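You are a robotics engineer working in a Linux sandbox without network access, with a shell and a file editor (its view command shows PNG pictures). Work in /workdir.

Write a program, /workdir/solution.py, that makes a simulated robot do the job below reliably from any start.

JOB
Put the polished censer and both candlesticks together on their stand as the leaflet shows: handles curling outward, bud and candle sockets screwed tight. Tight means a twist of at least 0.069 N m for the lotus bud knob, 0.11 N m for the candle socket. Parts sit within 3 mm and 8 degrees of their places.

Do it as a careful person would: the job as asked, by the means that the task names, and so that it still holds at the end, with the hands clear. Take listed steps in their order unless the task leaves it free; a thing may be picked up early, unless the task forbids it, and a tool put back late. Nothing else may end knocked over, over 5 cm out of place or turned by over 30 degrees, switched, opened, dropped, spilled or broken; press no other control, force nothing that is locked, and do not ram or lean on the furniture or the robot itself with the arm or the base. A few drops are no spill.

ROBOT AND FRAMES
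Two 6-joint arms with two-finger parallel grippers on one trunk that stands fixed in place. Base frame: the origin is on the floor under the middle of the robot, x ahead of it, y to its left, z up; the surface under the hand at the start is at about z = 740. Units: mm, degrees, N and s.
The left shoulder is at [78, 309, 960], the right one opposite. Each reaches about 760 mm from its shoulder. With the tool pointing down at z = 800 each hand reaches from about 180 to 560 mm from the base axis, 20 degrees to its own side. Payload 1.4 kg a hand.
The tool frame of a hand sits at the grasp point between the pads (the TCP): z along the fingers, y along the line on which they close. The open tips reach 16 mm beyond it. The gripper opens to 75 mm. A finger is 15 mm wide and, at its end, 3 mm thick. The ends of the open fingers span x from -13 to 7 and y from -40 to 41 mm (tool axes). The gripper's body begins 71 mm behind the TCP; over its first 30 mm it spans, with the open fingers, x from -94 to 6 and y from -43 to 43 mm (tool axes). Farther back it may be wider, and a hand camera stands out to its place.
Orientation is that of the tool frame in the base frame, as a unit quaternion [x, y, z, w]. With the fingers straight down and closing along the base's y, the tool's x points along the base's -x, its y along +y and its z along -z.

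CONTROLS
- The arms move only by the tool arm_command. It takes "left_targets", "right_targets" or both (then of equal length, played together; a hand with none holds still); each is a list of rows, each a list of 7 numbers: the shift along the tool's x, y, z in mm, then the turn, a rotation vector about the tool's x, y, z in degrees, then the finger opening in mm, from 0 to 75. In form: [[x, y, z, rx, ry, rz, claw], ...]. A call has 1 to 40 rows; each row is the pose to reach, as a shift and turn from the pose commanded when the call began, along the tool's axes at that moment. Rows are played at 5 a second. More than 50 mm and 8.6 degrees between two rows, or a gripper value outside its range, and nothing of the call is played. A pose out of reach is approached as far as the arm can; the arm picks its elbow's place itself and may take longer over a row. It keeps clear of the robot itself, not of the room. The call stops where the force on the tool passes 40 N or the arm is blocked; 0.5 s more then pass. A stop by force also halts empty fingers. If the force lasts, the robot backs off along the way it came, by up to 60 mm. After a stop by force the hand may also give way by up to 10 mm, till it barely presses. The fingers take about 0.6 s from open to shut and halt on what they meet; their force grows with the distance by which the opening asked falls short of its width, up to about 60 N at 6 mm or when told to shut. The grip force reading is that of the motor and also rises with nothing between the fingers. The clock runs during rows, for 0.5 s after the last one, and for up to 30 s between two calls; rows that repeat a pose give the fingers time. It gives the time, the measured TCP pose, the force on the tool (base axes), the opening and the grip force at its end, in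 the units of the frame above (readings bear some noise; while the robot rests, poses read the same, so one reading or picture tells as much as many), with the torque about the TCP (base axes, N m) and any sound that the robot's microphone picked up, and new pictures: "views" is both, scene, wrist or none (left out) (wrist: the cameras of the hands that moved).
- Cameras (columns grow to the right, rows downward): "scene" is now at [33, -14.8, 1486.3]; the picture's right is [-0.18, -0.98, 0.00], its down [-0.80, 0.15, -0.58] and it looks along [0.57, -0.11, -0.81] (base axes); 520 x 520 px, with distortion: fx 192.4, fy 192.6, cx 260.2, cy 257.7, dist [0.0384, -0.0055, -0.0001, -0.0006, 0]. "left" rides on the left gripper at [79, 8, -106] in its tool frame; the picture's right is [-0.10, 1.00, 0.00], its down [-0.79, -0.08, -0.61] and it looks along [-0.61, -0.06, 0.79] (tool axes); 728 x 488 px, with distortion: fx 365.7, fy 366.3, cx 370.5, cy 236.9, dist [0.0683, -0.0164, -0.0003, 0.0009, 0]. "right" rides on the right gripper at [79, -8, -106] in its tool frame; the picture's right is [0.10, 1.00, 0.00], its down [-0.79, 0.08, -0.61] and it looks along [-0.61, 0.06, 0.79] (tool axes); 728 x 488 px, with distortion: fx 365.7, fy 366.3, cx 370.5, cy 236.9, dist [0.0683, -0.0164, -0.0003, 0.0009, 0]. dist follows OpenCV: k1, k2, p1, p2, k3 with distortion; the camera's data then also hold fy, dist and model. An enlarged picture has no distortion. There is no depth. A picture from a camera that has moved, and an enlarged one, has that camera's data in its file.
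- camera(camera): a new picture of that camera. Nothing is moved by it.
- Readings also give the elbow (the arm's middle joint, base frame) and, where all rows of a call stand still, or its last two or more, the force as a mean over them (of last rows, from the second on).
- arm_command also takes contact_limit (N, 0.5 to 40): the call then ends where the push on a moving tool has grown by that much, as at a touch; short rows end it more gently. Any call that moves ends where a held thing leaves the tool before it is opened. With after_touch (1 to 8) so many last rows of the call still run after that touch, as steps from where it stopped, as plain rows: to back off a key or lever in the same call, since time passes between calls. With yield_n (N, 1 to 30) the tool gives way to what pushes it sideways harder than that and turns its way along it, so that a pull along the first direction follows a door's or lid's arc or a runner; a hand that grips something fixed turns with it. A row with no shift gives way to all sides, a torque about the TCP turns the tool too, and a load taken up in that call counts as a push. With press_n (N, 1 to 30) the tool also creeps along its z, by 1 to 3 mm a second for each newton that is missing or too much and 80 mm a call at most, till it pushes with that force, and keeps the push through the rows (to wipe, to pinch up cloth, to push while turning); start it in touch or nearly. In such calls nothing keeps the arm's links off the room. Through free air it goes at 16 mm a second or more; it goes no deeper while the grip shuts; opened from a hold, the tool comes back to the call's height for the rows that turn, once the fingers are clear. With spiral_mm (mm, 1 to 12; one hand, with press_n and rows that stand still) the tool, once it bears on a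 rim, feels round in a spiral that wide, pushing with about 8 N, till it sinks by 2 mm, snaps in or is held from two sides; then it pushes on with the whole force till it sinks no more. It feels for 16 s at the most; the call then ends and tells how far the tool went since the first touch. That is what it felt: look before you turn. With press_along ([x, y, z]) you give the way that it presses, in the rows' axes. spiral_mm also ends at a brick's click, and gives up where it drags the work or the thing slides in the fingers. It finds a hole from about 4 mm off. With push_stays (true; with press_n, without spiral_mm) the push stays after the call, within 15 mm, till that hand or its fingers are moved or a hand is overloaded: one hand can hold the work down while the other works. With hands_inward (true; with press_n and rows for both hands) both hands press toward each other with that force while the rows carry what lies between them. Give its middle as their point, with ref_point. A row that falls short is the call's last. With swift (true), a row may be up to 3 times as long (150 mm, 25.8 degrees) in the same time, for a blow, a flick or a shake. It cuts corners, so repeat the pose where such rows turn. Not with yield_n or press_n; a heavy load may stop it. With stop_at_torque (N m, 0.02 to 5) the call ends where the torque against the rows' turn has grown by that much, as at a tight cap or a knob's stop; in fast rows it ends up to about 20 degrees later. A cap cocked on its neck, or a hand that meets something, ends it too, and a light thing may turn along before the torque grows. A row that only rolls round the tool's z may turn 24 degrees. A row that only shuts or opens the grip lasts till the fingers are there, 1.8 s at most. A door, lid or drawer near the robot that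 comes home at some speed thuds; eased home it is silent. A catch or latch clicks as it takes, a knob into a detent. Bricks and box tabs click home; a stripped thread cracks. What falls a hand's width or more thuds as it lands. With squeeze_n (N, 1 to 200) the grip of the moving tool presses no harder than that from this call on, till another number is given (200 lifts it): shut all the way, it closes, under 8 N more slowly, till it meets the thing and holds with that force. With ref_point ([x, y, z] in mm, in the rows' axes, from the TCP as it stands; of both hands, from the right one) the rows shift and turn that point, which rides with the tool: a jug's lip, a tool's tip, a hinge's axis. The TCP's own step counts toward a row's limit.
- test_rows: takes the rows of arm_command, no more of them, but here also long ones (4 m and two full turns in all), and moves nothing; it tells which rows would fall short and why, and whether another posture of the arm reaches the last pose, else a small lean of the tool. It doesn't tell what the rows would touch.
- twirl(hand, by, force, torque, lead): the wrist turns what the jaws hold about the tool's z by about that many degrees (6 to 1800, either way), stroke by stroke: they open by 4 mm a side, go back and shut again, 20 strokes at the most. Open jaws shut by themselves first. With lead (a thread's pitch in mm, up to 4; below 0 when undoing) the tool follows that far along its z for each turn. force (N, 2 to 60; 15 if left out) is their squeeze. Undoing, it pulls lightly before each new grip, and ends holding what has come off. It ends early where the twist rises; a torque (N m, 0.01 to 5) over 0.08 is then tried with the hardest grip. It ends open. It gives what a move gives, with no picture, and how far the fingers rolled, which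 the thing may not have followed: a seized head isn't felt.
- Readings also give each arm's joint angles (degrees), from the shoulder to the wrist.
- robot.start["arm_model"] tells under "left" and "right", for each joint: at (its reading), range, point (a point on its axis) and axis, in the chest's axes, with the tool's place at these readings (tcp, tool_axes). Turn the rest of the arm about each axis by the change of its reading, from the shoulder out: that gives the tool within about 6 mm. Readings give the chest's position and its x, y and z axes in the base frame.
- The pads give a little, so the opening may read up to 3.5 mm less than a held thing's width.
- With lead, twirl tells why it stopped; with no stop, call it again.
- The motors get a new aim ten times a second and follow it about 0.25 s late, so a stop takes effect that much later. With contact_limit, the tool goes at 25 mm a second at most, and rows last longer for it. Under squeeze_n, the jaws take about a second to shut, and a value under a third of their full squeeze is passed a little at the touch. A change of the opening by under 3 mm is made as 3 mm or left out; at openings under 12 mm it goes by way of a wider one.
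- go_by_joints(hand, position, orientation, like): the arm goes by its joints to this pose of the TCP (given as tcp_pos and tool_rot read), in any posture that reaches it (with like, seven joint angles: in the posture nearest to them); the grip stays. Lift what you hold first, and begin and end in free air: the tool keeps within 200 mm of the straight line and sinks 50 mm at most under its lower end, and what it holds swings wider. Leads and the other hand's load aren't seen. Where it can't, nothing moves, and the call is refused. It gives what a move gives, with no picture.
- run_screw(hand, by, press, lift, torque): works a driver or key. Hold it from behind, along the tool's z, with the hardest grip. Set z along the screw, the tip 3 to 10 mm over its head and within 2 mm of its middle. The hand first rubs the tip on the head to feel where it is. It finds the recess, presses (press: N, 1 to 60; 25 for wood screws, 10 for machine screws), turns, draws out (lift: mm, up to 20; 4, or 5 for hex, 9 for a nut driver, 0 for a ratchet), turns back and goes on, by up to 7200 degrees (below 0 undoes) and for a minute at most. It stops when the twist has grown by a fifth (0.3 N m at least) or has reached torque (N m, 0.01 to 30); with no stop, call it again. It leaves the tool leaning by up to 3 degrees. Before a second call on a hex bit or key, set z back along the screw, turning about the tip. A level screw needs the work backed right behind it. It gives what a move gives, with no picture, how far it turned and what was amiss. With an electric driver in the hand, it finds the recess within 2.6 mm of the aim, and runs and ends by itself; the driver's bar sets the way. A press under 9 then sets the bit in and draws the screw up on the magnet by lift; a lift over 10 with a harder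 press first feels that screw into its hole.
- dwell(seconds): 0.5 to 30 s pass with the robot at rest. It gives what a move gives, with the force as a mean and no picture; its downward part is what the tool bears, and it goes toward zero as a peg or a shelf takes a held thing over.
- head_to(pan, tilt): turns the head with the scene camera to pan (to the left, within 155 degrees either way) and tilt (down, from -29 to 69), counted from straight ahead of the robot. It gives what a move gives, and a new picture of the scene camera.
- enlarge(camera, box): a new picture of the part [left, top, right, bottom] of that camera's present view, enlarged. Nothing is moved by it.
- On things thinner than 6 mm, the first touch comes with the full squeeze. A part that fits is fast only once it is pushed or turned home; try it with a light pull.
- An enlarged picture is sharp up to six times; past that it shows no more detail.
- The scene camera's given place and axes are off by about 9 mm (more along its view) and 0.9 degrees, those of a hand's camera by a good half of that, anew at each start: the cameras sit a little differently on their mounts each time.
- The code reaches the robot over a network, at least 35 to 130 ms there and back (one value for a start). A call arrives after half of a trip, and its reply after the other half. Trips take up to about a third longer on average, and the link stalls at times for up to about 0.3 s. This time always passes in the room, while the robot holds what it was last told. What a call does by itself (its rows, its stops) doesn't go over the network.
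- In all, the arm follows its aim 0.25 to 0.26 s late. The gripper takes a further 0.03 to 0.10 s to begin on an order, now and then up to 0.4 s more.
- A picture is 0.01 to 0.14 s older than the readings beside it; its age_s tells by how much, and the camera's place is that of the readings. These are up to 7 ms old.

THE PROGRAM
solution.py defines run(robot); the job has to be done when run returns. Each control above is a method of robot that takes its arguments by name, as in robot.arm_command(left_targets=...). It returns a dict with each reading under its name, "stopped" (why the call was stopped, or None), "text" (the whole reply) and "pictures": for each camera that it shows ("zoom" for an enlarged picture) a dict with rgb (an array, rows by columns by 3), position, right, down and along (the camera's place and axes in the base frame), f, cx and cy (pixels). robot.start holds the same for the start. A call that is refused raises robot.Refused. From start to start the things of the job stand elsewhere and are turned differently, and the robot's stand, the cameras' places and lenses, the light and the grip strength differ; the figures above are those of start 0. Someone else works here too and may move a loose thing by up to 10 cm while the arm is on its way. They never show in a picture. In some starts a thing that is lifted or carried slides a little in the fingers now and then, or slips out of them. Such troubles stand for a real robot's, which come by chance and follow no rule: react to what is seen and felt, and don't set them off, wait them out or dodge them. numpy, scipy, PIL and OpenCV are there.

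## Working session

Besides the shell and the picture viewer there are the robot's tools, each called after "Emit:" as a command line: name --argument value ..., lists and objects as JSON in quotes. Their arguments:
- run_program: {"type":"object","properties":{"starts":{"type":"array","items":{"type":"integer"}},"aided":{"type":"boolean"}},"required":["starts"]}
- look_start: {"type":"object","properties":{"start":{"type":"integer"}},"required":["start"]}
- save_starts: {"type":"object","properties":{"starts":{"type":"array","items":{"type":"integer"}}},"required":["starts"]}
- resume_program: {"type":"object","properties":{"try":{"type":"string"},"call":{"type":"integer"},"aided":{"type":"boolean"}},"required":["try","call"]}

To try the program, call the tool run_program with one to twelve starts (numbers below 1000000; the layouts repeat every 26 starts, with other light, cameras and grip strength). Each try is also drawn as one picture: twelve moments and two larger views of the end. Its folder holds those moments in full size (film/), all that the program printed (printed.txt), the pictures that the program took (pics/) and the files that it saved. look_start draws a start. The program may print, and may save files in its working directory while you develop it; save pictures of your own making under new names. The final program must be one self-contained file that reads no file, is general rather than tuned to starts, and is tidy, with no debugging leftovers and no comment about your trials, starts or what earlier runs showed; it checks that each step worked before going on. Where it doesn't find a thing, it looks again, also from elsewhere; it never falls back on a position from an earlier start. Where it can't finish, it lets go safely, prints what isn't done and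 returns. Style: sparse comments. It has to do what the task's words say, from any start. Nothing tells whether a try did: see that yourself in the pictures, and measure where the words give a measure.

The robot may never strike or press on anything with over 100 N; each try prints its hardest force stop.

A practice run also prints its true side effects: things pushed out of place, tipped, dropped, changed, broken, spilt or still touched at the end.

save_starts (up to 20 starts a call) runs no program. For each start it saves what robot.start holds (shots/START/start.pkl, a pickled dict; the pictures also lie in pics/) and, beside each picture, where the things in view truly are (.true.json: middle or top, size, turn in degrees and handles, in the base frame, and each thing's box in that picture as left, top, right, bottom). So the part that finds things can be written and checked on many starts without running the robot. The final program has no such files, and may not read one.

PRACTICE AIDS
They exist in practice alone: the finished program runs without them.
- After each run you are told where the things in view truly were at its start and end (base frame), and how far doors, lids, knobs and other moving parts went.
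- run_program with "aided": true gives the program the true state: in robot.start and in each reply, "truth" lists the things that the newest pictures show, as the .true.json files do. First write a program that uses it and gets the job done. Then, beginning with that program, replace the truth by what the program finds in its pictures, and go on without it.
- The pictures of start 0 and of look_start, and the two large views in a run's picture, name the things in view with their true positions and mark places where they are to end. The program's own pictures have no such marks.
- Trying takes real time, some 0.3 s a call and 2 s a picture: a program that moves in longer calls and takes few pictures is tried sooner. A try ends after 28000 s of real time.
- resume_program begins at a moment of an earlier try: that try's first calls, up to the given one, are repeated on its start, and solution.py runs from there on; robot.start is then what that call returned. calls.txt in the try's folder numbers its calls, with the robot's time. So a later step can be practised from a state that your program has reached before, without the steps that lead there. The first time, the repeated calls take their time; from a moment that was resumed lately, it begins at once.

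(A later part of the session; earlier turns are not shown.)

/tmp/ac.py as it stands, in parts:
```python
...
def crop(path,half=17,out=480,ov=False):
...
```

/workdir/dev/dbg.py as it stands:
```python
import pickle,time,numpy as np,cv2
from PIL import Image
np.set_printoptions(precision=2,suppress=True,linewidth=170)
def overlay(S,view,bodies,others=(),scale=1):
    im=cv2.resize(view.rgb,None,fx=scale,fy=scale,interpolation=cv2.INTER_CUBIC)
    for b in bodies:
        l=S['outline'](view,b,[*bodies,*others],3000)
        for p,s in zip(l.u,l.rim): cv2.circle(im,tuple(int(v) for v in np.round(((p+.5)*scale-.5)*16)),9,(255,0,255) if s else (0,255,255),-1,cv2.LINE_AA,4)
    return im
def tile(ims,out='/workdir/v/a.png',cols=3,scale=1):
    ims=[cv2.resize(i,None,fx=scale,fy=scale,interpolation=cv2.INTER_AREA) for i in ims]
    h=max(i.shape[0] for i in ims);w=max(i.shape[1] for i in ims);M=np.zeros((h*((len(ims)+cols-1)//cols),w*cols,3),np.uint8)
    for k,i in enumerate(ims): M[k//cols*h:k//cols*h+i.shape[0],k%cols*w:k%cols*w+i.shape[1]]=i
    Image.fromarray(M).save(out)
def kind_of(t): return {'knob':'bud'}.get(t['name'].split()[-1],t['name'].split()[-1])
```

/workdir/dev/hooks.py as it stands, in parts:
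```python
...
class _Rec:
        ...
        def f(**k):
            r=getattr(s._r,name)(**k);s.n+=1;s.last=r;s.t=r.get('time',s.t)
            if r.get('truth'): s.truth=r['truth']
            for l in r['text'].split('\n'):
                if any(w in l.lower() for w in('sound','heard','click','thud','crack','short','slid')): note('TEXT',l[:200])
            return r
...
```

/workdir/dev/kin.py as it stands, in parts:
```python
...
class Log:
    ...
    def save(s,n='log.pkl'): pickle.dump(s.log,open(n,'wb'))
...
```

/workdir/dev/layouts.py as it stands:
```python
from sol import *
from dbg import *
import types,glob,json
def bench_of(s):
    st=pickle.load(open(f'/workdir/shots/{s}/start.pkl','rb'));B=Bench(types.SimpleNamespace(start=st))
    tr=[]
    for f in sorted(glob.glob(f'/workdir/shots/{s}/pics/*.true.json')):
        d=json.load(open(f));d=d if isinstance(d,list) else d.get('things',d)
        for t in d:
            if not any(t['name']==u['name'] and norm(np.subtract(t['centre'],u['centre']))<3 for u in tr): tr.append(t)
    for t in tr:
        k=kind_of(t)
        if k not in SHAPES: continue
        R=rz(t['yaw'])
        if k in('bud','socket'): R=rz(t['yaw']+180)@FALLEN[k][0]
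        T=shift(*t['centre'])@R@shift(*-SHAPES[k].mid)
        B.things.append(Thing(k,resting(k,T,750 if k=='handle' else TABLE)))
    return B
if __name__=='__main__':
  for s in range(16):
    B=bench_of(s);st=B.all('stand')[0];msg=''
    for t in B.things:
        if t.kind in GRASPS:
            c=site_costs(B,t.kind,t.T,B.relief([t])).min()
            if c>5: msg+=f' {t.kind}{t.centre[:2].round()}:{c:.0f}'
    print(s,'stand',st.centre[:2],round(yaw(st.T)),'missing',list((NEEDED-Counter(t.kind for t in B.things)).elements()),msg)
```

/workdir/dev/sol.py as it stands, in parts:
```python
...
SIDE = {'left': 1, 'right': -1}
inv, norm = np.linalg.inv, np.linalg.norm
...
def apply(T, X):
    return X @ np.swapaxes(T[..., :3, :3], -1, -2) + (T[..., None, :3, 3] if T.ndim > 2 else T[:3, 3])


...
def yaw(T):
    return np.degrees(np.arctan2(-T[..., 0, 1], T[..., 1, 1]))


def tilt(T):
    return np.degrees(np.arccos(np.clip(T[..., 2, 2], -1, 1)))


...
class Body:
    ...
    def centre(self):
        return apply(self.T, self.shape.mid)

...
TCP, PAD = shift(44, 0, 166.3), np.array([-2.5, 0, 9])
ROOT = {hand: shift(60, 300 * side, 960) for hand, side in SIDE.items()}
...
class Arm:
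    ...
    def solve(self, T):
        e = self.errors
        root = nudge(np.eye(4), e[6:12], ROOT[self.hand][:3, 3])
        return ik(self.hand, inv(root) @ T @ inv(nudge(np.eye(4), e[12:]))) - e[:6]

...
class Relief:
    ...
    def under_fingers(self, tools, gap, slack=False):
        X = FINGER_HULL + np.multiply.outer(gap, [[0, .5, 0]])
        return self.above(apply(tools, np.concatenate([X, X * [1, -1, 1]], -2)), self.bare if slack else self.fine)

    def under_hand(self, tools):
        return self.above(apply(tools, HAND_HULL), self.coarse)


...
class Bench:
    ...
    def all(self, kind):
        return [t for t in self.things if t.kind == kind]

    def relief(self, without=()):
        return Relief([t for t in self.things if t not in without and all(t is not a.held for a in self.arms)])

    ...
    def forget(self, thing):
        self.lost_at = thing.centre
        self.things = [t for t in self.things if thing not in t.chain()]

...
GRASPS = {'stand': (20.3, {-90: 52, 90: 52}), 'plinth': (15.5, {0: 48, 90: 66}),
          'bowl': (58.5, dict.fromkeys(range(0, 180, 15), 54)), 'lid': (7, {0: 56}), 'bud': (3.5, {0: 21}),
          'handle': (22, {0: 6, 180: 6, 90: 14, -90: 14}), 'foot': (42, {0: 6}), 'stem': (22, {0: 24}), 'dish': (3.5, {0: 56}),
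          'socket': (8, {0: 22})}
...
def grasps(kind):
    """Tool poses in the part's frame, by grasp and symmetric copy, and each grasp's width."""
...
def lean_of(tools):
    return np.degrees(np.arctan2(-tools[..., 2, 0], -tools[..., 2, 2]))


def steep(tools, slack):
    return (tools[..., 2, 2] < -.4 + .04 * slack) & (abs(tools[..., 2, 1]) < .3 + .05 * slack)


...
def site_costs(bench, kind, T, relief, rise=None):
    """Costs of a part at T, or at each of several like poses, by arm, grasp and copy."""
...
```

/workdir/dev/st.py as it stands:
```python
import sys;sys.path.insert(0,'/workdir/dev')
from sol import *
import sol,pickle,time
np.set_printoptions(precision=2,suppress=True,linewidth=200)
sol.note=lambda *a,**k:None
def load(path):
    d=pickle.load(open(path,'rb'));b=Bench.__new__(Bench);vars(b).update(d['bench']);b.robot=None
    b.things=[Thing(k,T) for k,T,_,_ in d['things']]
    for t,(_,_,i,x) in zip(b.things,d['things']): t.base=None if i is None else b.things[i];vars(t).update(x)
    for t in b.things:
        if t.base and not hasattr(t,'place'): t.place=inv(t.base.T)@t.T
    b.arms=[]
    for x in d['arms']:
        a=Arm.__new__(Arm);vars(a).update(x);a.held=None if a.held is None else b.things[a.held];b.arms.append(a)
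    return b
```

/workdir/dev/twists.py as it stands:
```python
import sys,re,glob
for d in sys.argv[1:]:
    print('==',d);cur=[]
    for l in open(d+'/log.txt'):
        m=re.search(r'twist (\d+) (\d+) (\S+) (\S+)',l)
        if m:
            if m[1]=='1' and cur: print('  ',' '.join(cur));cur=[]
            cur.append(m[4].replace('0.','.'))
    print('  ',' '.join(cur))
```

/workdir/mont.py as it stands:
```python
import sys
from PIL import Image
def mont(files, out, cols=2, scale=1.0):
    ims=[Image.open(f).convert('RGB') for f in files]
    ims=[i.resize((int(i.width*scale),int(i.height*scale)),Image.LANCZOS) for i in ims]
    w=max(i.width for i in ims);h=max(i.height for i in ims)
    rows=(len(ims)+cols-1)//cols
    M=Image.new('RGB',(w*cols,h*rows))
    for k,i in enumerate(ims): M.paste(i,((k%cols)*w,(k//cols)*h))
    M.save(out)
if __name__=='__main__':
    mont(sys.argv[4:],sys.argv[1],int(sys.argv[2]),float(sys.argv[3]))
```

View /workdir/runs/053_start7/pics/000_scene.png

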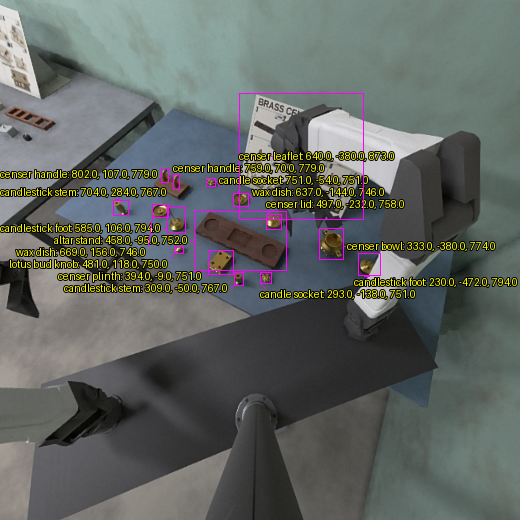

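```bash
cd /workdir/dev; cat > t_7.py <<'EOF'
from layouts import *
B=bench_of(7)
for t in B.things: print(t.kind,t.centre.round(),round(float(yaw(t.T))),[round(norm(t.centre-ROOT[h][:3,3])) for h in SIDE],[round(norm((t.centre-ROOT[h][:3,3])[:2])) for h in SIDE],site_costs(B,t.kind,t.T,B.relief([t])).min().round(1) if t.kind in GRASPS else '')
EOF
OPENBLAS_NUM_THREADS=1 python t_7.py; ls /workdir/runs | grep start7
```

```text
stand [458. -95. 752.] -135 [598, 493] [561, 448] 0.4
plinth [394.  -9. 751.] 130 [501, 490] [455, 443] 0.0
bowl [ 333. -380.  774.] -179 [756, 340] [733, 284] 0.0
lid [ 497. -232.  758.] 121 [717, 486] [688, 442] 0.0
handle [802. 107. 779.] -49 [788, 865] [767, 846] inf
foot [585. 106. 794.] 178 [584, 684] [560, 664] 0.4
stem [704. 284. 768.] -14 [672, 890] [644, 869] 1.4
dish [669. 156. 746.] -146 [661, 790] [626, 761] 1.1
handle [759.  70. 779.] -49 [758, 811] [736, 791] inf
foot [ 230. -472.  794.] 65 [808, 293] [790, 242] 0.0
stem [309. -50. 768.] -35 [471, 402] [430, 353] 0.0
dish [ 637. -144.  746.] -66 [759, 635] [728, 598] 1.1
bud [481. 118. 751.] 96 [504, 629] [459, 593] 0.1
socket [751. -54. 752.] 51 [804, 762] [776, 733] inf
socket [ 293. -138.  752.] 19 [538, 352] [496, 284] 0.0
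leaflet [ 640. -380.  873.] -135 [898, 592] [894, 585] 
016_start7
053_start7
```

Emit:
run_program --starts '[26,27,28,29]'

```text
start 26: the program ran to its end; ended at 1701 s after 1003 calls; force stops 0; side effects: none; picture: runs/054_start26/film.png
truly, at the start (base frame, mm): altar stand middle [634.0, -49.0, 752.0], turned -97.0 degrees; censer plinth middle [408.0, 304.0, 751.0], turned 5.0 degrees; censer bowl middle [572.0, -463.0, 774.0], turned 90.0 degrees; censer lid middle [501.0, 55.0, 758.0], turned -157.0 degrees; censer handle middle [618.0, 252.0, 779.0], turned -2.0 degrees; candlestick foot middle [513.0, -102.0, 794.0], turned 141.0 degrees; candlestick stem middle [495.0, 242.0, 767.0], turned 169.0 degrees; wax dish middle [386.0, 209.0, 746.0], turned -134.0 degrees; censer handle middle [616.0, 196.0, 779.0], turned -2.0 degrees; candlestick foot middle [383.0, -489.0, 794.0], turned -44.0 degrees; candlestick stem middle [343.0, -189.0, 767.0], turned 106.0 degrees; wax dish middle [641.0, -325.0, 746.0], turned 60.0 degrees; lotus bud knob middle [359.0, -1.0, 750.0], turned -153.0 degrees; candle socket middle [499.0, 126.0, 751.0], turned 10.0 degrees; candle socket middle [429.0, -265.0, 751.0], turned 83.0 degrees; handle block middle [607.0, 224.0, 751.0], turned -92.0 degrees
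truly, at the end (base frame, mm): altar stand middle [374.0, 162.0, 752.0], turned -95.0 degrees; censer plinth middle [374.0, 162.0, 769.0], turned -95.0 degrees; censer bowl middle [373.0, 163.0, 807.0], turned 84.0 degrees; censer lid middle [373.0, 162.0, 854.0], turned -34.0 degrees; censer handle middle [368.0, 109.0, 843.0], turned -95.0 degrees; candlestick foot middle [363.0, 48.0, 812.0], turned -119.0 degrees; wax dish middle [363.0, 48.0, 853.0], turned -88.0 degrees; censer handle middle [378.0, 216.0, 843.0], turned 84.0 degrees; candlestick foot middle [382.0, 278.0, 812.0], turned 122.0 degrees; candlestick stem middle [383.0, 277.0, 819.0], turned -123.0 degrees; wax dish middle [383.0, 277.0, 853.0], turned -125.0 degrees; lotus bud knob middle [373.0, 162.0, 879.0], turned -56.0 degrees; candle socket middle [382.0, 278.0, 872.0], turned 22.0 degrees; candle socket middle [363.0, 48.0, 872.0], turned -102.0 degrees
the left arm stopped in row 8 (left hand): the held thing left the tool; the commanded pose is now the measured one
The set is assembled.

start 27: the program ran to its end; ended at 1589 s after 938 calls; force stops 0; side effects: none; picture: runs/054_start27/film.png
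truly, at the start (base frame, mm): altar stand middle [442.0, 82.0, 752.0], turned -89.0 degrees; censer plinth middle [330.0, 86.0, 751.0], turned 14.0 degrees; censer bowl middle [598.0, -42.0, 774.0], turned 132.0 degrees; censer lid middle [346.0, -145.0, 758.0], turned -21.0 degrees; censer handle middle [522.0, 394.0, 779.0], turned -20.0 degrees; candlestick foot middle [367.0, 298.0, 794.0], turned 90.0 degrees; candlestick stem middle [351.0, 428.0, 767.0], turned 118.0 degrees; wax dish middle [308.0, 181.0, 746.0], turned 47.0 degrees; censer handle middle [503.0, 341.0, 779.0], turned -20.0 degrees; candlestick foot middle [453.0, -202.0, 794.0], turned 131.0 degrees; candlestick stem middle [563.0, -366.0, 767.0], turned 150.0 degrees; wax dish middle [367.0, -392.0, 746.0], turned 54.0 degrees; lotus bud knob middle [641.0, 85.0, 750.0], turned 169.0 degrees; candle socket middle [463.0, 548.0, 751.0], turned 160.0 degrees; candle socket middle [531.0, -253.0, 751.0], turned 113.0 degrees; handle block middle [503.0, 371.0, 751.0], turned -110.0 degrees
truly, at the end (base frame, mm): altar stand middle [442.0, 82.0, 752.0], turned -89.0 degrees; censer plinth middle [441.0, 81.0, 769.0], turned 91.0 degrees; censer bowl middle [441.0, 81.0, 807.0], turned 90.0 degrees; censer lid middle [442.0, 81.0, 854.0], turned 158.0 degrees; censer handle middle [441.0, 135.0, 843.0], turned 91.0 degrees; candlestick foot middle [438.0, 196.0, 812.0], turned 144.0 degrees; candlestick stem middle [439.0, 196.0, 819.0], turned 143.0 degrees; wax dish middle [439.0, 196.0, 853.0], turned 114.0 degrees; censer handle middle [442.0, 28.0, 843.0], turned -89.0 degrees; candlestick foot middle [443.0, -33.0, 812.0], turned 173.0 degrees; candlestick stem middle [443.0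, -34.0, 819.0], turned -148.0 degrees; wax dish middle [443.0, -33.0, 853.0], turned 148.0 degrees; lotus bud knob middle [442.0, 81.0, 879.0], turned -85.0 degrees; candle socket middle [443.0, -33.0, 872.0], turned 6.0 degrees; candle socket middle [438.0, 196.0, 872.0], turned 106.0 degrees; handle block middle [503.0, 371.0, 751.0], turned -110.0 degrees
the socket is not where it was
the socket does not come tight
The set is assembled.

start 28: the program ran to its end; ended at 856 s after 624 calls; force stops 0; side effects: none; picture: runs/054_start28/film.png
truly, at the start (base frame, mm): altar stand middle [455.0, 53.0, 752.0], turned -92.0 degrees; censer plinth middle [634.0, 31.0, 751.0], turned 29.0 degrees; censer bowl middle [425.0, -389.0, 774.0], turned 23.0 degrees; censer lid middle [412.0, 294.0, 758.0], turned -147.0 degrees; censer handle middle [590.0, 456.0, 779.0], turned 5.0 degrees; candlestick foot middle [352.0, 121.0, 794.0], turned -12.0 degrees; candlestick stem middle [669.0, 198.0, 767.0], turned -11.0 degrees; wax dish middle [437.0, 519.0, 746.0], turned 70.0 degrees; candlestick foot middle [544.0, -200.0, 794.0], turned 70.0 degrees; candlestick stem middle [386.0, -206.0, 767.0], turned 11.0 degrees; wax dish middle [571.0, -74.0, 746.0], turned -116.0 degrees; lotus bud knob middle [353.0, -70.0, 750.0], turned 134.0 degrees; candle socket middle [584.0, 282.0, 751.0], turned 116.0 degrees; candle socket middle [670.0, -216.0, 751.0], turned -102.0 degrees; handle block middle [583.0, 427.0, 751.0], turned -85.0 degrees
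truly, at the end (base frame, mm): altar stand middle [451.0, 116.0, 752.0], turned -120.0 degrees; censer plinth middle [452.0, 116.0, 769.0], turned 60.0 degrees; censer bowl middle [452.0, 117.0, 807.0], turned 59.0 degrees; censer lid middle [453.0, 117.0, 854.0], turned -20.0 degrees; censer handle middle [612.0, 457.0, 777.0], turned -178.0 degrees; candlestick foot middle [353.0, 355.0, 794.0], turned 35.0 degrees; candlestick stem middle [669.0, 198.0, 767.0], turned -11.0 degrees; wax dish middle [437.0, 519.0, 746.0], turned 70.0 degrees; censer handle middle [424.0, 71.0, 843.0], turned -120.0 degrees; candlestick foot middle [544.0, -200.0, 794.0], turned 70.0 degrees; candlestick stem middle [386.0, -206.0, 767.0], turned 11.0 degrees; wax dish middle [571.0, -74.0, 746.0], turned -116.0 degrees; lotus bud knob middle [453.0, 117.0, 879.0], turned 140.0 degrees; candle socket middle [584.0, 282.0, 751.0], turned 116.0 degrees; candle socket middle [670.0, -216.0, 751.0], turned -102.0 degrees
the stand is not where it was
the left arm stopped in row 5 (left hand): the held thing left the tool; the commanded pose is now the measured one
no handle is within reach
no handle is within reach
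nothing can be pushed into the open
no handle is within reach
no handle is within reach
nothing can be pushed into the open
no handle is within reach
no handle is within reach
nothing can be pushed into the open
no handle is within reach
no handle is within reach
Not in place: handle, foot, stem, dish, socket

start 29: the program ran to its end; ended at 1640 s after 976 calls; force stops 0; side effects: none; picture: runs/054_start29/film.png
truly, at the start (base frame, mm): altar stand middle [561.0, -100.0, 752.0], turned 74.0 degrees; censer plinth middle [345.0, 109.0, 751.0], turned 115.0 degrees; censer bowl middle [659.0, -369.0, 774.0], turned 176.0 degrees; censer lid middle [368.0, -63.0, 758.0], turned -82.0 degrees; censer handle middle [491.0, 291.0, 779.0], turned 10.0 degrees; candlestick foot middle [566.0, 393.0, 794.0], turned 125.0 degrees; candlestick stem middle [369.0, 343.0, 767.0], turned -165.0 degrees; wax dish middle [666.0, 244.0, 746.0], turned 3.0 degrees; censer handle middle [501.0, 236.0, 779.0], turned 10.0 degrees; candlestick foot middle [614.0, -498.0, 794.0], turned -105.0 degrees; candlestick stem middle [335.0, -199.0, 767.0], turned -158.0 degrees; wax dish middle [440.0, -352.0, 746.0], turned -78.0 degrees; lotus bud knob middle [431.0, -134.0, 750.0], turned -27.0 degrees; candle socket middle [485.0, 155.0, 751.0], turned 1.0 degrees; candle socket middle [428.0, -272.0, 751.0], turned 171.0 degrees; handle block middle [487.0, 262.0, 751.0], turned -80.0 degrees
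truly, at the end (base frame, mm): altar stand middle [379.0, 150.0, 752.0], turned 96.0 degrees; censer plinth middle [379.0, 150.0, 769.0], turned -84.0 degrees; censer bowl middle [378.0, 150.0, 807.0], turned -85.0 degrees; censer lid middle [378.0, 151.0, 854.0], turned 98.0 degrees; censer handle middle [383.0, 97.0, 843.0], turned -85.0 degrees; candlestick foot middle [389.0, 36.0, 812.0], turned 177.0 degrees; candlestick stem middle [389.0, 36.0, 819.0], turned -157.0 degrees; wax dish middle [366.0, 265.0, 853.0], turned 41.0 degrees; censer handle middle [373.0, 204.0, 843.0], turned 95.0 degrees; candlestick foot middle [366.0, 265.0, 812.0], turned 56.0 degrees; candlestick stem middle [366.0, 265.0, 819.0], turned -45.0 degrees; wax dish middle [390.0, 36.0, 853.0], turned 49.0 degrees; lotus bud knob middle [378.0, 151.0, 879.0], turned 26.0 degrees; candle socket middle [366.0, 265.0, 872.0], turned 80.0 degrees; candle socket middle [389.0, 36.0, 872.0], turned -85.0 degrees
the bud is not where it was
The set is assembled.
```

```bash
cd /workdir; python dev/twists.py runs/054_start2[6789]; grep -E "bring|TROUBLE|TEXT|DONE|survey gone|shove|STATE" runs/054_start28/log.txt | cut -c1-200 | head -50
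```

```text
== runs/054_start26
   .05 .05 .07 .09 .07 .08 .05 .06 .05 .09 .08 .04 .05 .25 .24
   .01 .05 .04 .06 .03 .07 .05 .02 .21 .33 .33
   .05 .07 .07 .05 .04 .03 .07 .06 .26 .34 .27
== runs/054_start27
   .07 .04 .14 .07 .11 .07 .11 .09 .09 .11 .10 .07 .09 .27 .27
   .10 .10 .10 .09 .12 .09 .08 .11 .27 .24 .27 .27 .22 .26 .21 .21 .31 .31
   .06 .11 .08 .09 .10 .13 .08 .06 .32 .27 .30
== runs/054_start28
   .05 .04 .09 .07 .02 .09 .10 .07 .09 .08 .02 .08 .06 .23 .25
== runs/054_start29
   .08 .08 .08 .07 .09 .08 .08 .09 .06 .10 .08 .07 .08 .27 .26
   .04 .09 .08 .05 .02 .08 .06 .08 .22 .31 .30
   .03 .08 .08 .09 .11 .08 .08 .05 .30 .34 .35
[15 11s c5] survey gone [] new ['leaf', 'bloc', 'stan', 'hand', 'hand', 'stem', 'sock', 'plin', 'sock', 'dish', 'foot', 'bowl', 'dish', 'lid', 'stem', 'foot', 'bud'] missing []
[43 55s c24] bring foot left 5.95 [358.52 126.7  794.25] True
[67 111s c26] STATE 1
[67 111s c35] bring stand left 9.57 [462.08  57.99 752.5 ] True
[99 152s c36] survey gone [] new [] missing []
[99 152s c37] bring plinth right 4.60 [642.28  36.19 751.  ] False
[126 189s c39] TROUBLE the stand is not where it was []
[150 214s c40] survey gone [] new [] missing []
[150 214s c41] bring plinth left 1.29 [568.53  59.51 751.  ] False
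[182 256s c44] DONE plinth 0.60 0.74 []
[182 256s c44] STATE 2
[182 256s c44] bring bowl right 1.50 [ 435.46 -386.31  774.4 ] False
[216 303s c47] DONE bowl 0.59 0.45 []
[216 303s c47] STATE 3
[216 303s c48] bring lid left 0.02 [416.87 299.07 758.3 ] False
[256 357s c51] DONE lid 0.60 0.44 []
[256 357s c51] STATE 4
[256 357s c54] bring bud right 14.19 [361.39 -66.89 750.7 ] True
[278 398s c55] bring bud left 0.14 [356.16 -92.52 755.8 ] False
[383 630s c59] DONE bud 0.35 0.42 []
[383 630s c59] STATE 5
[383 630s c59] bring handle left 2.89 [600.75 407.8  778.4 ] False
[419 687s c62] DONE handle 0.52 0.84 []
[419 687s c62] STATE 6
[419 687s c63] bring handle left 2.97 [595.39 463.47 778.4 ] False
[431 709s c63] TROUBLE the left arm stopped in row 5 (left hand): the held thing left the tool; the commanded pose is now the measured one []
[448 722s c64] survey gone [] new ['hand'] missing []
[448 722s c65] TROUBLE no handle is within reach []
[464 734s c66] survey gone [] new [] missing []
[464 734s c67] TROUBLE no handle is within reach []
[480 747s c68] survey gone [] new [] missing []
[480 747s c69] TROUBLE nothing can be pushed into the open []
[496 758s c70] survey gone [] new [] missing []
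[496 758s c72] TROUBLE no handle is within reach []
[512 771s c72] survey gone [] new [] missing []
[512 771s c74] TROUBLE no handle is within reach []
[528 783s c75] survey gone [] new [] missing []
[528 783s c76] TROUBLE nothing can be pushed into the open []
[544 795s c76] survey gone [] new [] missing []
[544 795s c78] TROUBLE no handle is within reach []
[560 807s c79] survey gone [] new [] missing []
[560 807s c80] TROUBLE no handle is within reach []
[576 819s c81] survey gone [] new [] missing []
[576 819s c82] TROUBLE nothing can be pushed into the open []
[592 831s c83] survey gone [] new [] missing []
[592 831s c84] TROUBLE no handle is within reach []
[608 843s c85] survey gone [] new [] missing []
[608 843s c86] TROUBLE no handle is within reach []
[624 855s c87] survey gone [] new [] missing []
```

```bash
cd /workdir; python - <<'EOF'
from PIL import Image
im=Image.open('runs/054_start28/s0448.jpg');print(im.size)
a=im.crop((350,100,800,450)).resize((900,700),Image.LANCZOS)
b=Image.open('runs/054_start28/film.png');print(b.size)
a.save('v/a.png')
EOF
sed -n '/^\[419 /,/^\[448 /p' runs/054_start28/log.txt | cut -c1-220; sed -n '/^\[99 /,/^\[150 /p' runs/054_start28/log.txt | cut -c1-220
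```

```text
(1942, 914)
(1280, 1000)
[419 687s c62] look left True d [-0.2 -0.2 -0.  -0.   0.1 -0.1] stan0.80/1.0 hand0.52/0.8 dish0.68/0.6 foot0.64/0.9 lid0.79/0.9 stem0.62/1.0 bud0.57/-0.2
[419 687s c62] DONE handle 0.52 0.84 []
[419 687s c62] STATE 6
[419 687s c63] bring handle left 2.97 [595.39 463.47 778.4 ] False
[424 700s c63] look left True d [ 0.1 -0.6 -0.8  0.2 -0.1 -0. ] bloc0.81/1.0 hand0.52/1.0
[426 703s c63] look left True d [-0.1  0.4  0.9 -0.1 -0.   0. ] bloc0.57/0.9 hand0.50/0.9
[429 706s c63] look left True d [ 0.  -0.1 -0.  -0.   0.  -0. ] bloc0.59/0.8 hand0.56/0.8
[430 707s c63] picked handle [ 0.85  0.06  1.36 -0.11  0.32 -0.51] 5.40 6
[431 709s c63] TROUBLE the left arm stopped in row 5 (left hand): the held thing left the tool; the commanded pose is now the measured one []
[448 722s c64] inspect handle 284 0.49 0.44 0.55 [ 0.  -0.   0.7 -0.4  0.1  0.3]
[99 152s c36] survey gone [] new [] missing []
[99 152s c37] bring plinth right 4.60 [642.28  36.19 751.  ] False
[102 163s c38] look right True d [-0.1 -1.2 -3.3 -0.2  0.2 -0.2] stem0.55/0.9 plin0.61/0.6
[102 163s c38] hover [-5.58  7.04 -3.26  0.2   0.33  1.15]
[107 168s c38] look right True d [ 0.9 -0.2  1.2  0.   0.   0.2] stem0.69/0.9 plin0.64/0.4
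[112 173s c38] look right True d [ 0.1 -0.1 -0.1  0.  -0.   0. ] stem0.72/0.9 plin0.66/0.4 dish0.75/1.0
[113 174s c38] picked plinth [-0.43 -0.6  -2.51 -0.05  0.16  0.23] 51.00 48
[115 176s c38] look right False d [-0.1 -0.   0.   0.  -0.   0. ] stem0.25/0.3
[115 176s c38] fits 562.76 0.64 [-1.1 -0.  -0.7  0.   0.   0. ] 563.05 0.64 [-1.1 -0.  -0.8  0.   0.   0. ]
[115 176s c38] held plinth  gap 51.0 err(tool axes) None tilt 1 None
[118 180s c38] look right True d [ 1.  -1.5 -2.7 -0.2 -0.  -0.1] stan0.57/0.2 stem0.64/0.9 dish0.60/0.9 lid0.66/1.0 foot0.71/0.8
[118 180s c38] fits 576.25 0.65 [-0.2  0.1  0.  -0.1 -0.1  0.3] 577.76 0.65 [-0.2  0.1  0.  -0.  -0.1  0.4]
[118 180s c38] held plinth  gap 51.0 err(tool axes) None tilt 0 None
[120 182s c38] look right True d [-0.1 -0.2  1.4  0.1 -0.   0. ] stan0.73/0.1 hand0.55/0.8 hand0.59/0.8 stem0.73/0.9 dish0.47/0.9 lid0.65/0.8 foot0.74/0.8
[120 182s c39] fits 548.77 0.63 [-0.2  0.1  0.2 -0.1 -0.   0.4] 548.44 0.63 [-0.2  0.1  0.2 -0.  -0.   0.4]
[120 182s c39] held plinth  gap 51.0 err(tool axes) None tilt 0 None
[120 182s c39] over [ 1.4   0.11  7.8   0.12 -0.12 -0.23] left [-0.34 -1.81  0.57]
[126 189s c39] look right True d [-0.1 -0.5 -0.9 -0.1  0.1  0. ] stan0.51/0.1 stem0.64/1.0 dish0.58/1.0 lid0.66/0.8 foot0.72/0.8
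[126 189s c39] TROUBLE the stand is not where it was []
[131 194s c39] look right True d [-0.3 -0.2 -1.5 -0.   0.1  0. ] stan0.67/0.4 stem0.65/0.9 dish0.65/0.9 lid0.66/1.0 foot0.70/0.8
[131 194s c39] fits 564.16 0.64 [-0.1  0.1  0.1 -0.1  0.1  0.4] 561.74 0.64 [-0.1  0.1  0.1 -0.1  0.1  0.4]
[131 194s c39] held plinth  gap 51.0 err(tool axes) None tilt 1 None
[134 197s c39] look right True d [ 0.3  0.5  0.9 -0.1  0.   0. ] stan0.70/0.1 stem0.67/0.9 dish0.52/0.9
[134 197s c39] fits 578.67 0.65 [-0.1  0.1  0.1  0.1 -0.1  0.2] 577.38 0.65 [-0.1  0.1  0.1  0.1 -0.2  0.2]
[134 197s c39] held plinth  gap 51.0 err(tool axes) None tilt 0 None
[136 201s c39] set down [-2.4  -0.67 -0.82 -0.04  0.43 -0.11] 0 0 2.68 [570.  60. 740.]
[150 214s c40] survey gone [] new [] missing []
```

View /workdir/v/a.png

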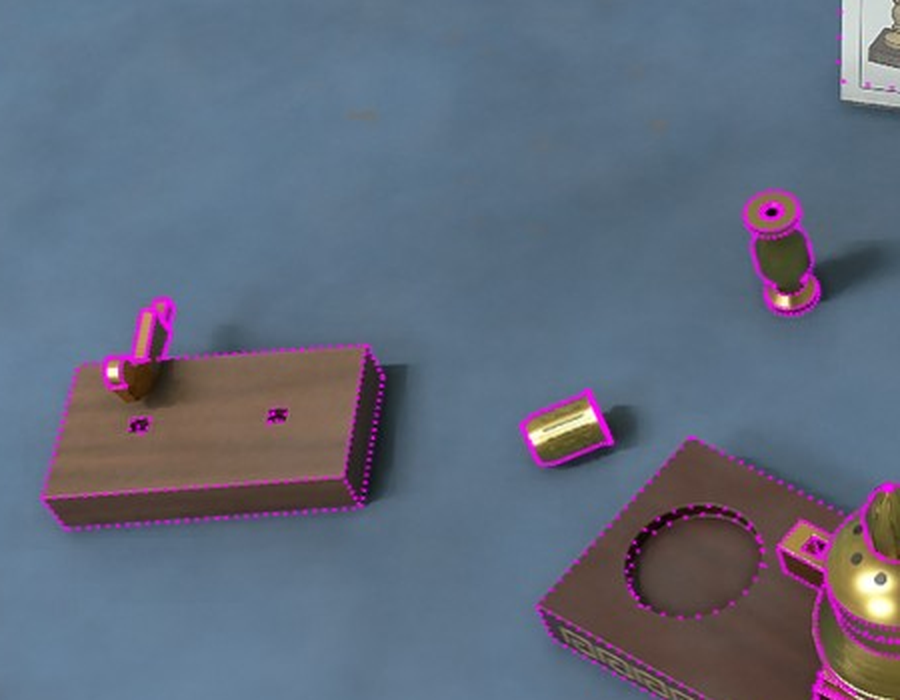

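```bash
cd /workdir/dev; cat > replay.py <<'EOF'
from st import *
import json,glob
from PIL import Image
def pic(f):
    d=json.load(open(f[:-4]+'.json'));d['rgb']=np.array(Image.open(f).convert('RGB'));return d
class R:
    def __init__(s,files): s.files=list(files)
    def head_to(s,**k): return dict(pictures=dict(scene=pic(s.files.pop(0))))
    def enlarge(s,**k): return dict(pictures=dict(zoom=pic(s.files.pop(0))))
def survey(B,run,k):
    """replays the k-th survey of a run"""
    fs=sorted(glob.glob(f'/workdir/runs/{run}/pics/*.png'),key=lambda f:int(f.split('/')[-1].split('_')[0]))
    i=[i for i,f in enumerate(fs) if 'scene' in f][1:][k]
    B.robot=R(fs[i:]);B.park=lambda *a:None
    return B.survey()
EOF
cat > t_28.py <<'EOF'
from replay import *
B=load('/workdir/runs/054_start28/state_6.pkl')
h=[t for t in B.all('handle') if not t.home][0];B.forget(h)
survey(B,'054_start28',-1);h=[t for t in B.all('handle') if not t.home][0]
print(h.T,h.centre,tilt(h.T),h.base)
del B.park;B.robot=None;pickle.dump(B,open('/tmp/b28.pkl','wb'))
G,w=grasps('handle')
for sb in (0,2):
    B.setbacks=sb;c=site_costs(B,'handle',h.T,B.relief([h]));print(sb,c.min())
    for a,g,k in zip(*np.nonzero(np.isfinite(c))):
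        T=h.T@G[g,k];print('  ','lr'[a],g,w[g],c[a,g,k].round(1),'yaw',round(float(yaw(T))),'lean',round(float(lean_of(T))),'in part',round(float(lean_of(G[g,k]))),round(float(yaw(G[g,k]))))
T=h.T@G[:,0];st=steep(T,True);arm=B.arms[0];q=arm.solve(T);rel=B.relief([h])
for g in np.flatnonzero(st): print(g,w[g],round(float(lean_of(T[g]))),round(float(yaw(T[g]))),q[g].round(),rel.under_fingers(T[g],w[g]).round(1),rel.under_hand(T[g]).round(),apply(T[g],PAD).round())
EOF
OPENBLAS_NUM_THREADS=1 python t_28.py
```

```text
[[ -0.07  -0.04  -1.   664.3 ]
 [ -0.     1.    -0.04 479.79]
 [  1.     0.    -0.07 746.54]
 [  0.     0.     0.     1.  ]] [635.   478.69 754.47] 94.00000028453076 None
0 inf
2 inf
0 6 -41 2 [13. nan nan nan -9. 11.] -8.1 9.0 [641. 479. 751.]
1 6 -36 2 [13. nan nan nan -8. 12.] 1.5 20.0 [640. 479. 750.]
2 6 -31 2 [14. nan nan nan -7. 13.] 2.5 30.0 [639. 479. 750.]
3 6 -26 2 [14. nan nan nan -6. 14.] 2.5 40.0 [639. 479. 750.]
4 6 -21 2 [14. nan nan nan -5. 14.] 2.3 50.0 [638. 479. 750.]
5 6 -16 2 [14. nan nan nan -4. 15.] 2.2 60.0 [638. 479. 749.]
6 6 -11 2 [14. nan nan nan -3. 15.] 2.2 70.0 [637. 479. 749.]
7 6 -6 2 [15. nan nan nan -2. 16.] 2.2 68.0 [636. 479. 749.]
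8 6 -1 2 [15. nan nan nan -1. 16.] 2.2 67.0 [636. 479. 749.]
9 6 4 2 [15. nan nan nan -0. 17.] 1.6 66.0 [635. 479. 749.]
10 6 9 2 [16. nan nan nan  1. 17.] 1.6 65.0 [635. 479. 750.]
11 6 14 2 [16. nan nan nan  2. 17.] -0.0 63.0 [635. 479. 750.]
12 6 19 2 [17. nan nan nan  4. 17.] -4.5 61.0 [634. 479. 750.]
13 6 24 2 [17. nan nan nan  5. 17.] -5.4 55.0 [634. 479. 751.]
14 6 29 2 [17. 72. 43. 37.  7. 17.] -6.3 52.0 [634. 479. 751.]
15 6 34 2 [18. 66. 58. 24.  8. 17.] -10.5 40.0 [634. 479. 751.]
16 6 39 2 [18. 62. 68. 13.  9. 16.] -11.4 28.0 [634. 479. 751.]
17 6 44 2 [19. 60. 76.  2. 11. 16.] -9.8 16.0 [634. 479. 751.]
18 6 49 2 [19. 58. 83. -8. 12. 15.] -10.9 4.0 [634. 479. 752.]
19 6 54 2 [ 20.  58.  88. -18.  14.  14.] -12.0 -8.0 [634. 479. 752.]
20 6 59 2 [ 20.  58.  93. -28.  15.  13.] -13.1 -20.0 [634. 479. 752.]
21 6 64 2 [ 20.  59.  96. -37.  16.  12.] -14.3 -31.0 [634. 479. 752.]
88 6 -64 -178 [  22.   69.  101.  -51.   18. -167.] -63.5 -40.0 [633. 479. 750.]
89 6 -59 -178 [  22.   66.  101.  -43.   17. -166.] -47.3 -30.0 [633. 479. 750.]
90 6 -54 -178 [  22.   63.  100.  -34.   15. -165.] -40.1 -19.0 [633. 479. 750.]
91 6 -49 -178 [  22.   61.   98.  -25.   14. -163.] -32.8 -9.0 [632. 479. 750.]
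92 6 -44 -178 [  21.   59.   95.  -15.   13. -163.] -25.4 2.0 [632. 479. 750.]
93 6 -39 -178 [  21.   58.   92.   -6.   11. -162.] -18.2 12.0 [632. 479. 750.]
94 6 -34 -178 [  20.   58.   87.    4.    9. -161.] -17.4 23.0 [632. 479. 749.]
95 6 -29 -178 [  20.   59.   81.   14.    8. -161.] -16.6 32.0 [632. 479. 749.]
96 6 -24 -178 [  20.   61.   74.   24.    6. -161.] -15.5 30.0 [632. 479. 749.]
97 6 -19 -178 [  19.   64.   65.   34.    5. -160.] -14.3 39.0 [632. 479. 749.]
98 6 -14 -178 [  19.   68.   54.   46.    3. -161.] -13.2 47.0 [633. 479. 749.]
99 6 -9 -178 [  18.   75.   38.   60.    2. -161.] -12.1 55.0 [633. 479. 749.]
100 6 -4 -178 [  18.   nan   nan   nan    0. -161.] -11.0 60.0 [633. 479. 749.]
101 6 1 -178 [  17.   nan   nan   nan   -1. -162.] -9.3 68.0 [634. 479. 749.]
102 6 6 -178 [  17.   nan   nan   nan   -2. -162.] -7.7 69.0 [634. 479. 750.]
103 6 11 -178 [  16.   nan   nan   nan   -4. -163.] -1.6 73.0 [635. 479. 750.]
104 6 16 -178 [  16.   nan   nan   nan   -5. -163.] 2.3 74.0 [636. 479. 751.]
105 6 21 -178 [  16.   nan   nan   nan   -6. -164.] 2.3 70.0 [636. 479. 751.]
106 6 26 -178 [  15.   nan   nan   nan   -7. -165.] 2.3 59.0 [637. 479. 751.]
107 6 31 -178 [  15.   nan   nan   nan   -8. -166.] 2.3 48.0 [638. 479. 752.]
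108 6 36 -178 [  15.   nan   nan   nan   -8. -167.] 2.3 36.0 [639. 479. 752.]
109 6 41 -178 [  14.   nan   nan   nan   -9. -168.] 2.4 24.0 [639. 479. 752.]
```

```bash
cd /workdir; for s in 26 27 29; do echo == $s; grep -B6 -A3 "TROUBLE" runs/054_start$s/log.txt | grep -v -E "inspect|twist|regrip" | cut -c1-190; done; cat dev/x7.py; cat dev/x5.py; cat dev/t_flat.py
```

```text
== 26
[535 904s c104] look left True d [-0.2 -0.4 -0.2 -0.   0.1 -0. ] dish0.47/0.7 foot0.67/0.5 stem0.71/1.0
[539 908s c104] look left True d [-0.  -0.1 -0.1 -0.   0.  -0. ] dish0.46/0.7 foot0.70/0.6 stem0.70/0.9
[540 910s c104] picked foot [-0.59  0.15  1.03  0.31  0.17  0.19] 5.00 6
[542 912s c104] look left True d [-0.1  0.4 -0.6  0.2  0.1 -0. ] dish0.52/0.8 stem0.61/0.9
[542 912s c104] fits 349.80 0.72 [-0.8 -0.  -0.5 -0.2 -0.4  0.1] 351.36 0.72 [-0.7 -0.  -0.8 -0.1 -0.5  0.1]
[542 912s c104] held foot  gap 5.0 err(tool axes) None tilt 0 None
[543 915s c104] TROUBLE the left arm stopped in row 8 (left hand): the held thing left the tool; the commanded pose is now the measured one []
== 27
[611 962s c56] seated [ 0.45 -0.42 -0.54  0.02  0.2  -0.05]
[615 966s c56] look left True d [-0.2  0.2 -1.1  0.1  0.   0. ] bloc0.74/0.5 stan0.64/0.4 hand0.59/0.6 bowl0.38/0.1 stem0.57/0.9 foot0.57/0.8 dish0.61/0.7 foot0.65/0.7 stem0.68/-0.0 lid0.50/
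[615 966s c56] DONE dish 0.72 0.51 []
[615 966s c56] STATE 13
[615 966s c64] bring socket left 16.15 [456.53 552.35 751.7 ] True
[618 980s c64] look left False d [-0.1  0.1  0.3  0.   0.   0. ] sock0.04/0.0
[618 980s c64] TROUBLE the socket is not where it was []
--
[758 1261s c76] TROUBLE the socket does not come tight []
== 29
[241 352s c49] DONE lid 0.63 0.43 []
[241 352s c49] STATE 4
[241 352s c52] bring bud right 12.25 [ 431.93 -126.46  750.7 ] True
[246 366s c53] look right True d [ 2.2  2.  -0.7 -0.6 -0.5  0.2] foot0.82/0.9 dish0.70/0.4 bud0.33/0.5 sock0.74/0.8
[246 366s c53] hover [-6.28 12.72  0.24 -0.48 -0.67 -2.78]
[249 369s c53] look right True d [ 0.2 -0.1  0.4  0.  -0.  -0. ] foot0.82/0.8 bud0.27/0.4 sock0.75/0.9
[249 369s c53] TROUBLE the bud is not where it was []
import json,glob
PLAN=json.load(open('/workdir/dev/chaos.json'))
_chaos={}
_play3=Arm.play
def _play4(self,aims,*a,**k):
    t=self.held
    if t and t.kind in _chaos and sys._getframe(2).f_code.co_name=='swing':
        aims=np.array(aims);n=max(1,int(len(aims)*_chaos.pop(t.kind)))
        _play3(self,aims[:n]);self.opening=min(self.gap+6,75)
        _play3(self,aims[n:n+3]);self.opening=0
        _play3(self,[self.aim]*4)
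        _R.enlarge(camera='scene',box=[60,60,460,460])
        note('CHAOS',t.kind,self.tool[:3,3],self.gap,truth_of(t.kind))
        raise Trouble('chaos')
    return _play3(self,aims,*a,**k)
Arm.play=_play4
def run(robot):
    robot=record(robot)
    def tcp(s): return np.r_[s['left_tcp_pos'],s['right_tcp_pos']]
    st=[t for t in robot.truth if _kind(t)=='stand'][0]['centre']
    def stand_of(s):
        for f in glob.glob(f'/workdir/shots/{s}/pics/*scene*.true.json'):
            d=json.load(open(f));d=d if isinstance(d,list) else d.get('things',d)
            return [t for t in d if _kind(t)=='stand'][0]['centre']
    s=min(range(16),key=lambda s:norm(np.subtract(stand_of(s),st)))
    if norm(np.subtract(stand_of(s),st))<3: _chaos.update(PLAN.get(str(s),{}))
    note('layout',s,_chaos)
    _run(robot)
def run(robot):
    robot=record(robot)
    import glob
    best=None
    for f in glob.glob('/workdir/runs/*/state_*.pkl'):
        if f<'/workdir/runs/036': continue
        d=pickle.load(open(f,'rb'));a=Arm(robot,'left');b=Arm(robot,'right');e=norm(d['arms'][0]['q']-a.q)+norm(d['arms'][1]['q']-b.q)
        if best is None or e<best[0]: best=e,f
    B=load_state(robot,best[1]);note(best)
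    assemble(B)
from st import *
for run in sys.argv[1:]:
    b=load(f'/workdir/runs/{run}/state_5.pkl');b.setbacks=0
    hs=b.all('handle');h=hs[0];b.things.remove(hs[1])
    print(run,'block',b.all('block')[0].T[:2,3],yaw(b.all('block')[0].T),'bowl',b.all('bowl')[0].T[:2,3],yaw(b.all('bowl')[0].T))
    G,w=grasps('handle');rel=b.relief([h])
    for s in handle_stations(b.things):
        for sb in (0,2):
            b.setbacks=sb
            c=site_costs(b,'handle',s.pose,rel).min(-1)
            e=np.where(w>6,c,np.inf);f=np.where(w==6,c,np.inf)
            a,g=np.unravel_index(e.argmin(),e.shape)
            print(s.base.kind,s.pose[:2,3].round(),round(yaw(s.pose)),'edge',e.min(1).round(1),'face',f.min(1).round(1),end=' | ')
        print()
```

```bash
cd /workdir; grep -h -A12 "^\[543 " runs/054_start26/log.txt | grep -v inspect | cut -c1-200; grep -A3 "^\[618 .*TROU" runs/054_start27/log.txt | cut -c1-200;  grep -E "survey gone|bring" runs/054_start27/log.txt | sed -n '15,22p' | cut -c1-200; python mont.py v/a.png 2 1 runs/054_start27/o0618.jpg runs/054_start29/o0249.jpg
```

```text
[543 915s c104] TROUBLE the left arm stopped in row 8 (left hand): the held thing left the tool; the commanded pose is now the measured one []
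[560 930s c106] survey gone [] new ['foot'] missing []
[560 930s c106] bring foot left 0.51 [369.18 -90.24 794.25] False
[563 940s c106] look left True d [ 0.2 -0.4  0.6 -0.  -0.1 -0. ] sock0.66/1.0 stem0.64/0.8 foot0.72/0.7
[565 944s c106] look left True d [ 0.  -0.4  0.4 -0.  -0.1 -0.1] stan0.75/0.3 sock0.70/1.0 stem0.75/1.0 foot0.78/0.5
[568 947s c106] look left True d [-0.  -0.  -0.1  0.  -0.  -0. ] stan0.72/0.3 sock0.72/1.0 stem0.76/1.0 foot0.78/0.5
[618 980s c64] TROUBLE the socket is not where it was []
[631 988s c65] inspect handle 329 0.60 0.68 0.64 [-0.  -0.  -0.7 -0.4 -0.1  0.3]
[631 988s c65] inspect handle 314 0.49 0.74 0.58 [ 0.  -0.  -0.4  0.6  0.7 -0.7]
[631 988s c65] inspect bowl 707 0.51 0.33 0.58 [-0.  -0.1 -0.8  0.6  0.  -0.3]
[587 924s c53] bring dish left 0.06 [304.52 184.69 746.5 ] False
[615 966s c64] bring socket left 16.15 [456.53 552.35 751.7 ] True
[631 988s c65] survey gone [] new ['sock'] missing []
[631 988s c73] bring socket left 12.20 [435.83 603.17 751.7 ] True
[655 1029s c74] bring socket left 0.73 [325.15 537.2  755.  ] False
[774 1276s c77] survey gone [] new [] missing []
[774 1276s c77] bring socket right 1.06 [444.24 -29.89 872.3 ] False
[799 1325s c84] bring socket right 15.93 [ 530.73 -249.16  751.7 ] True
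```

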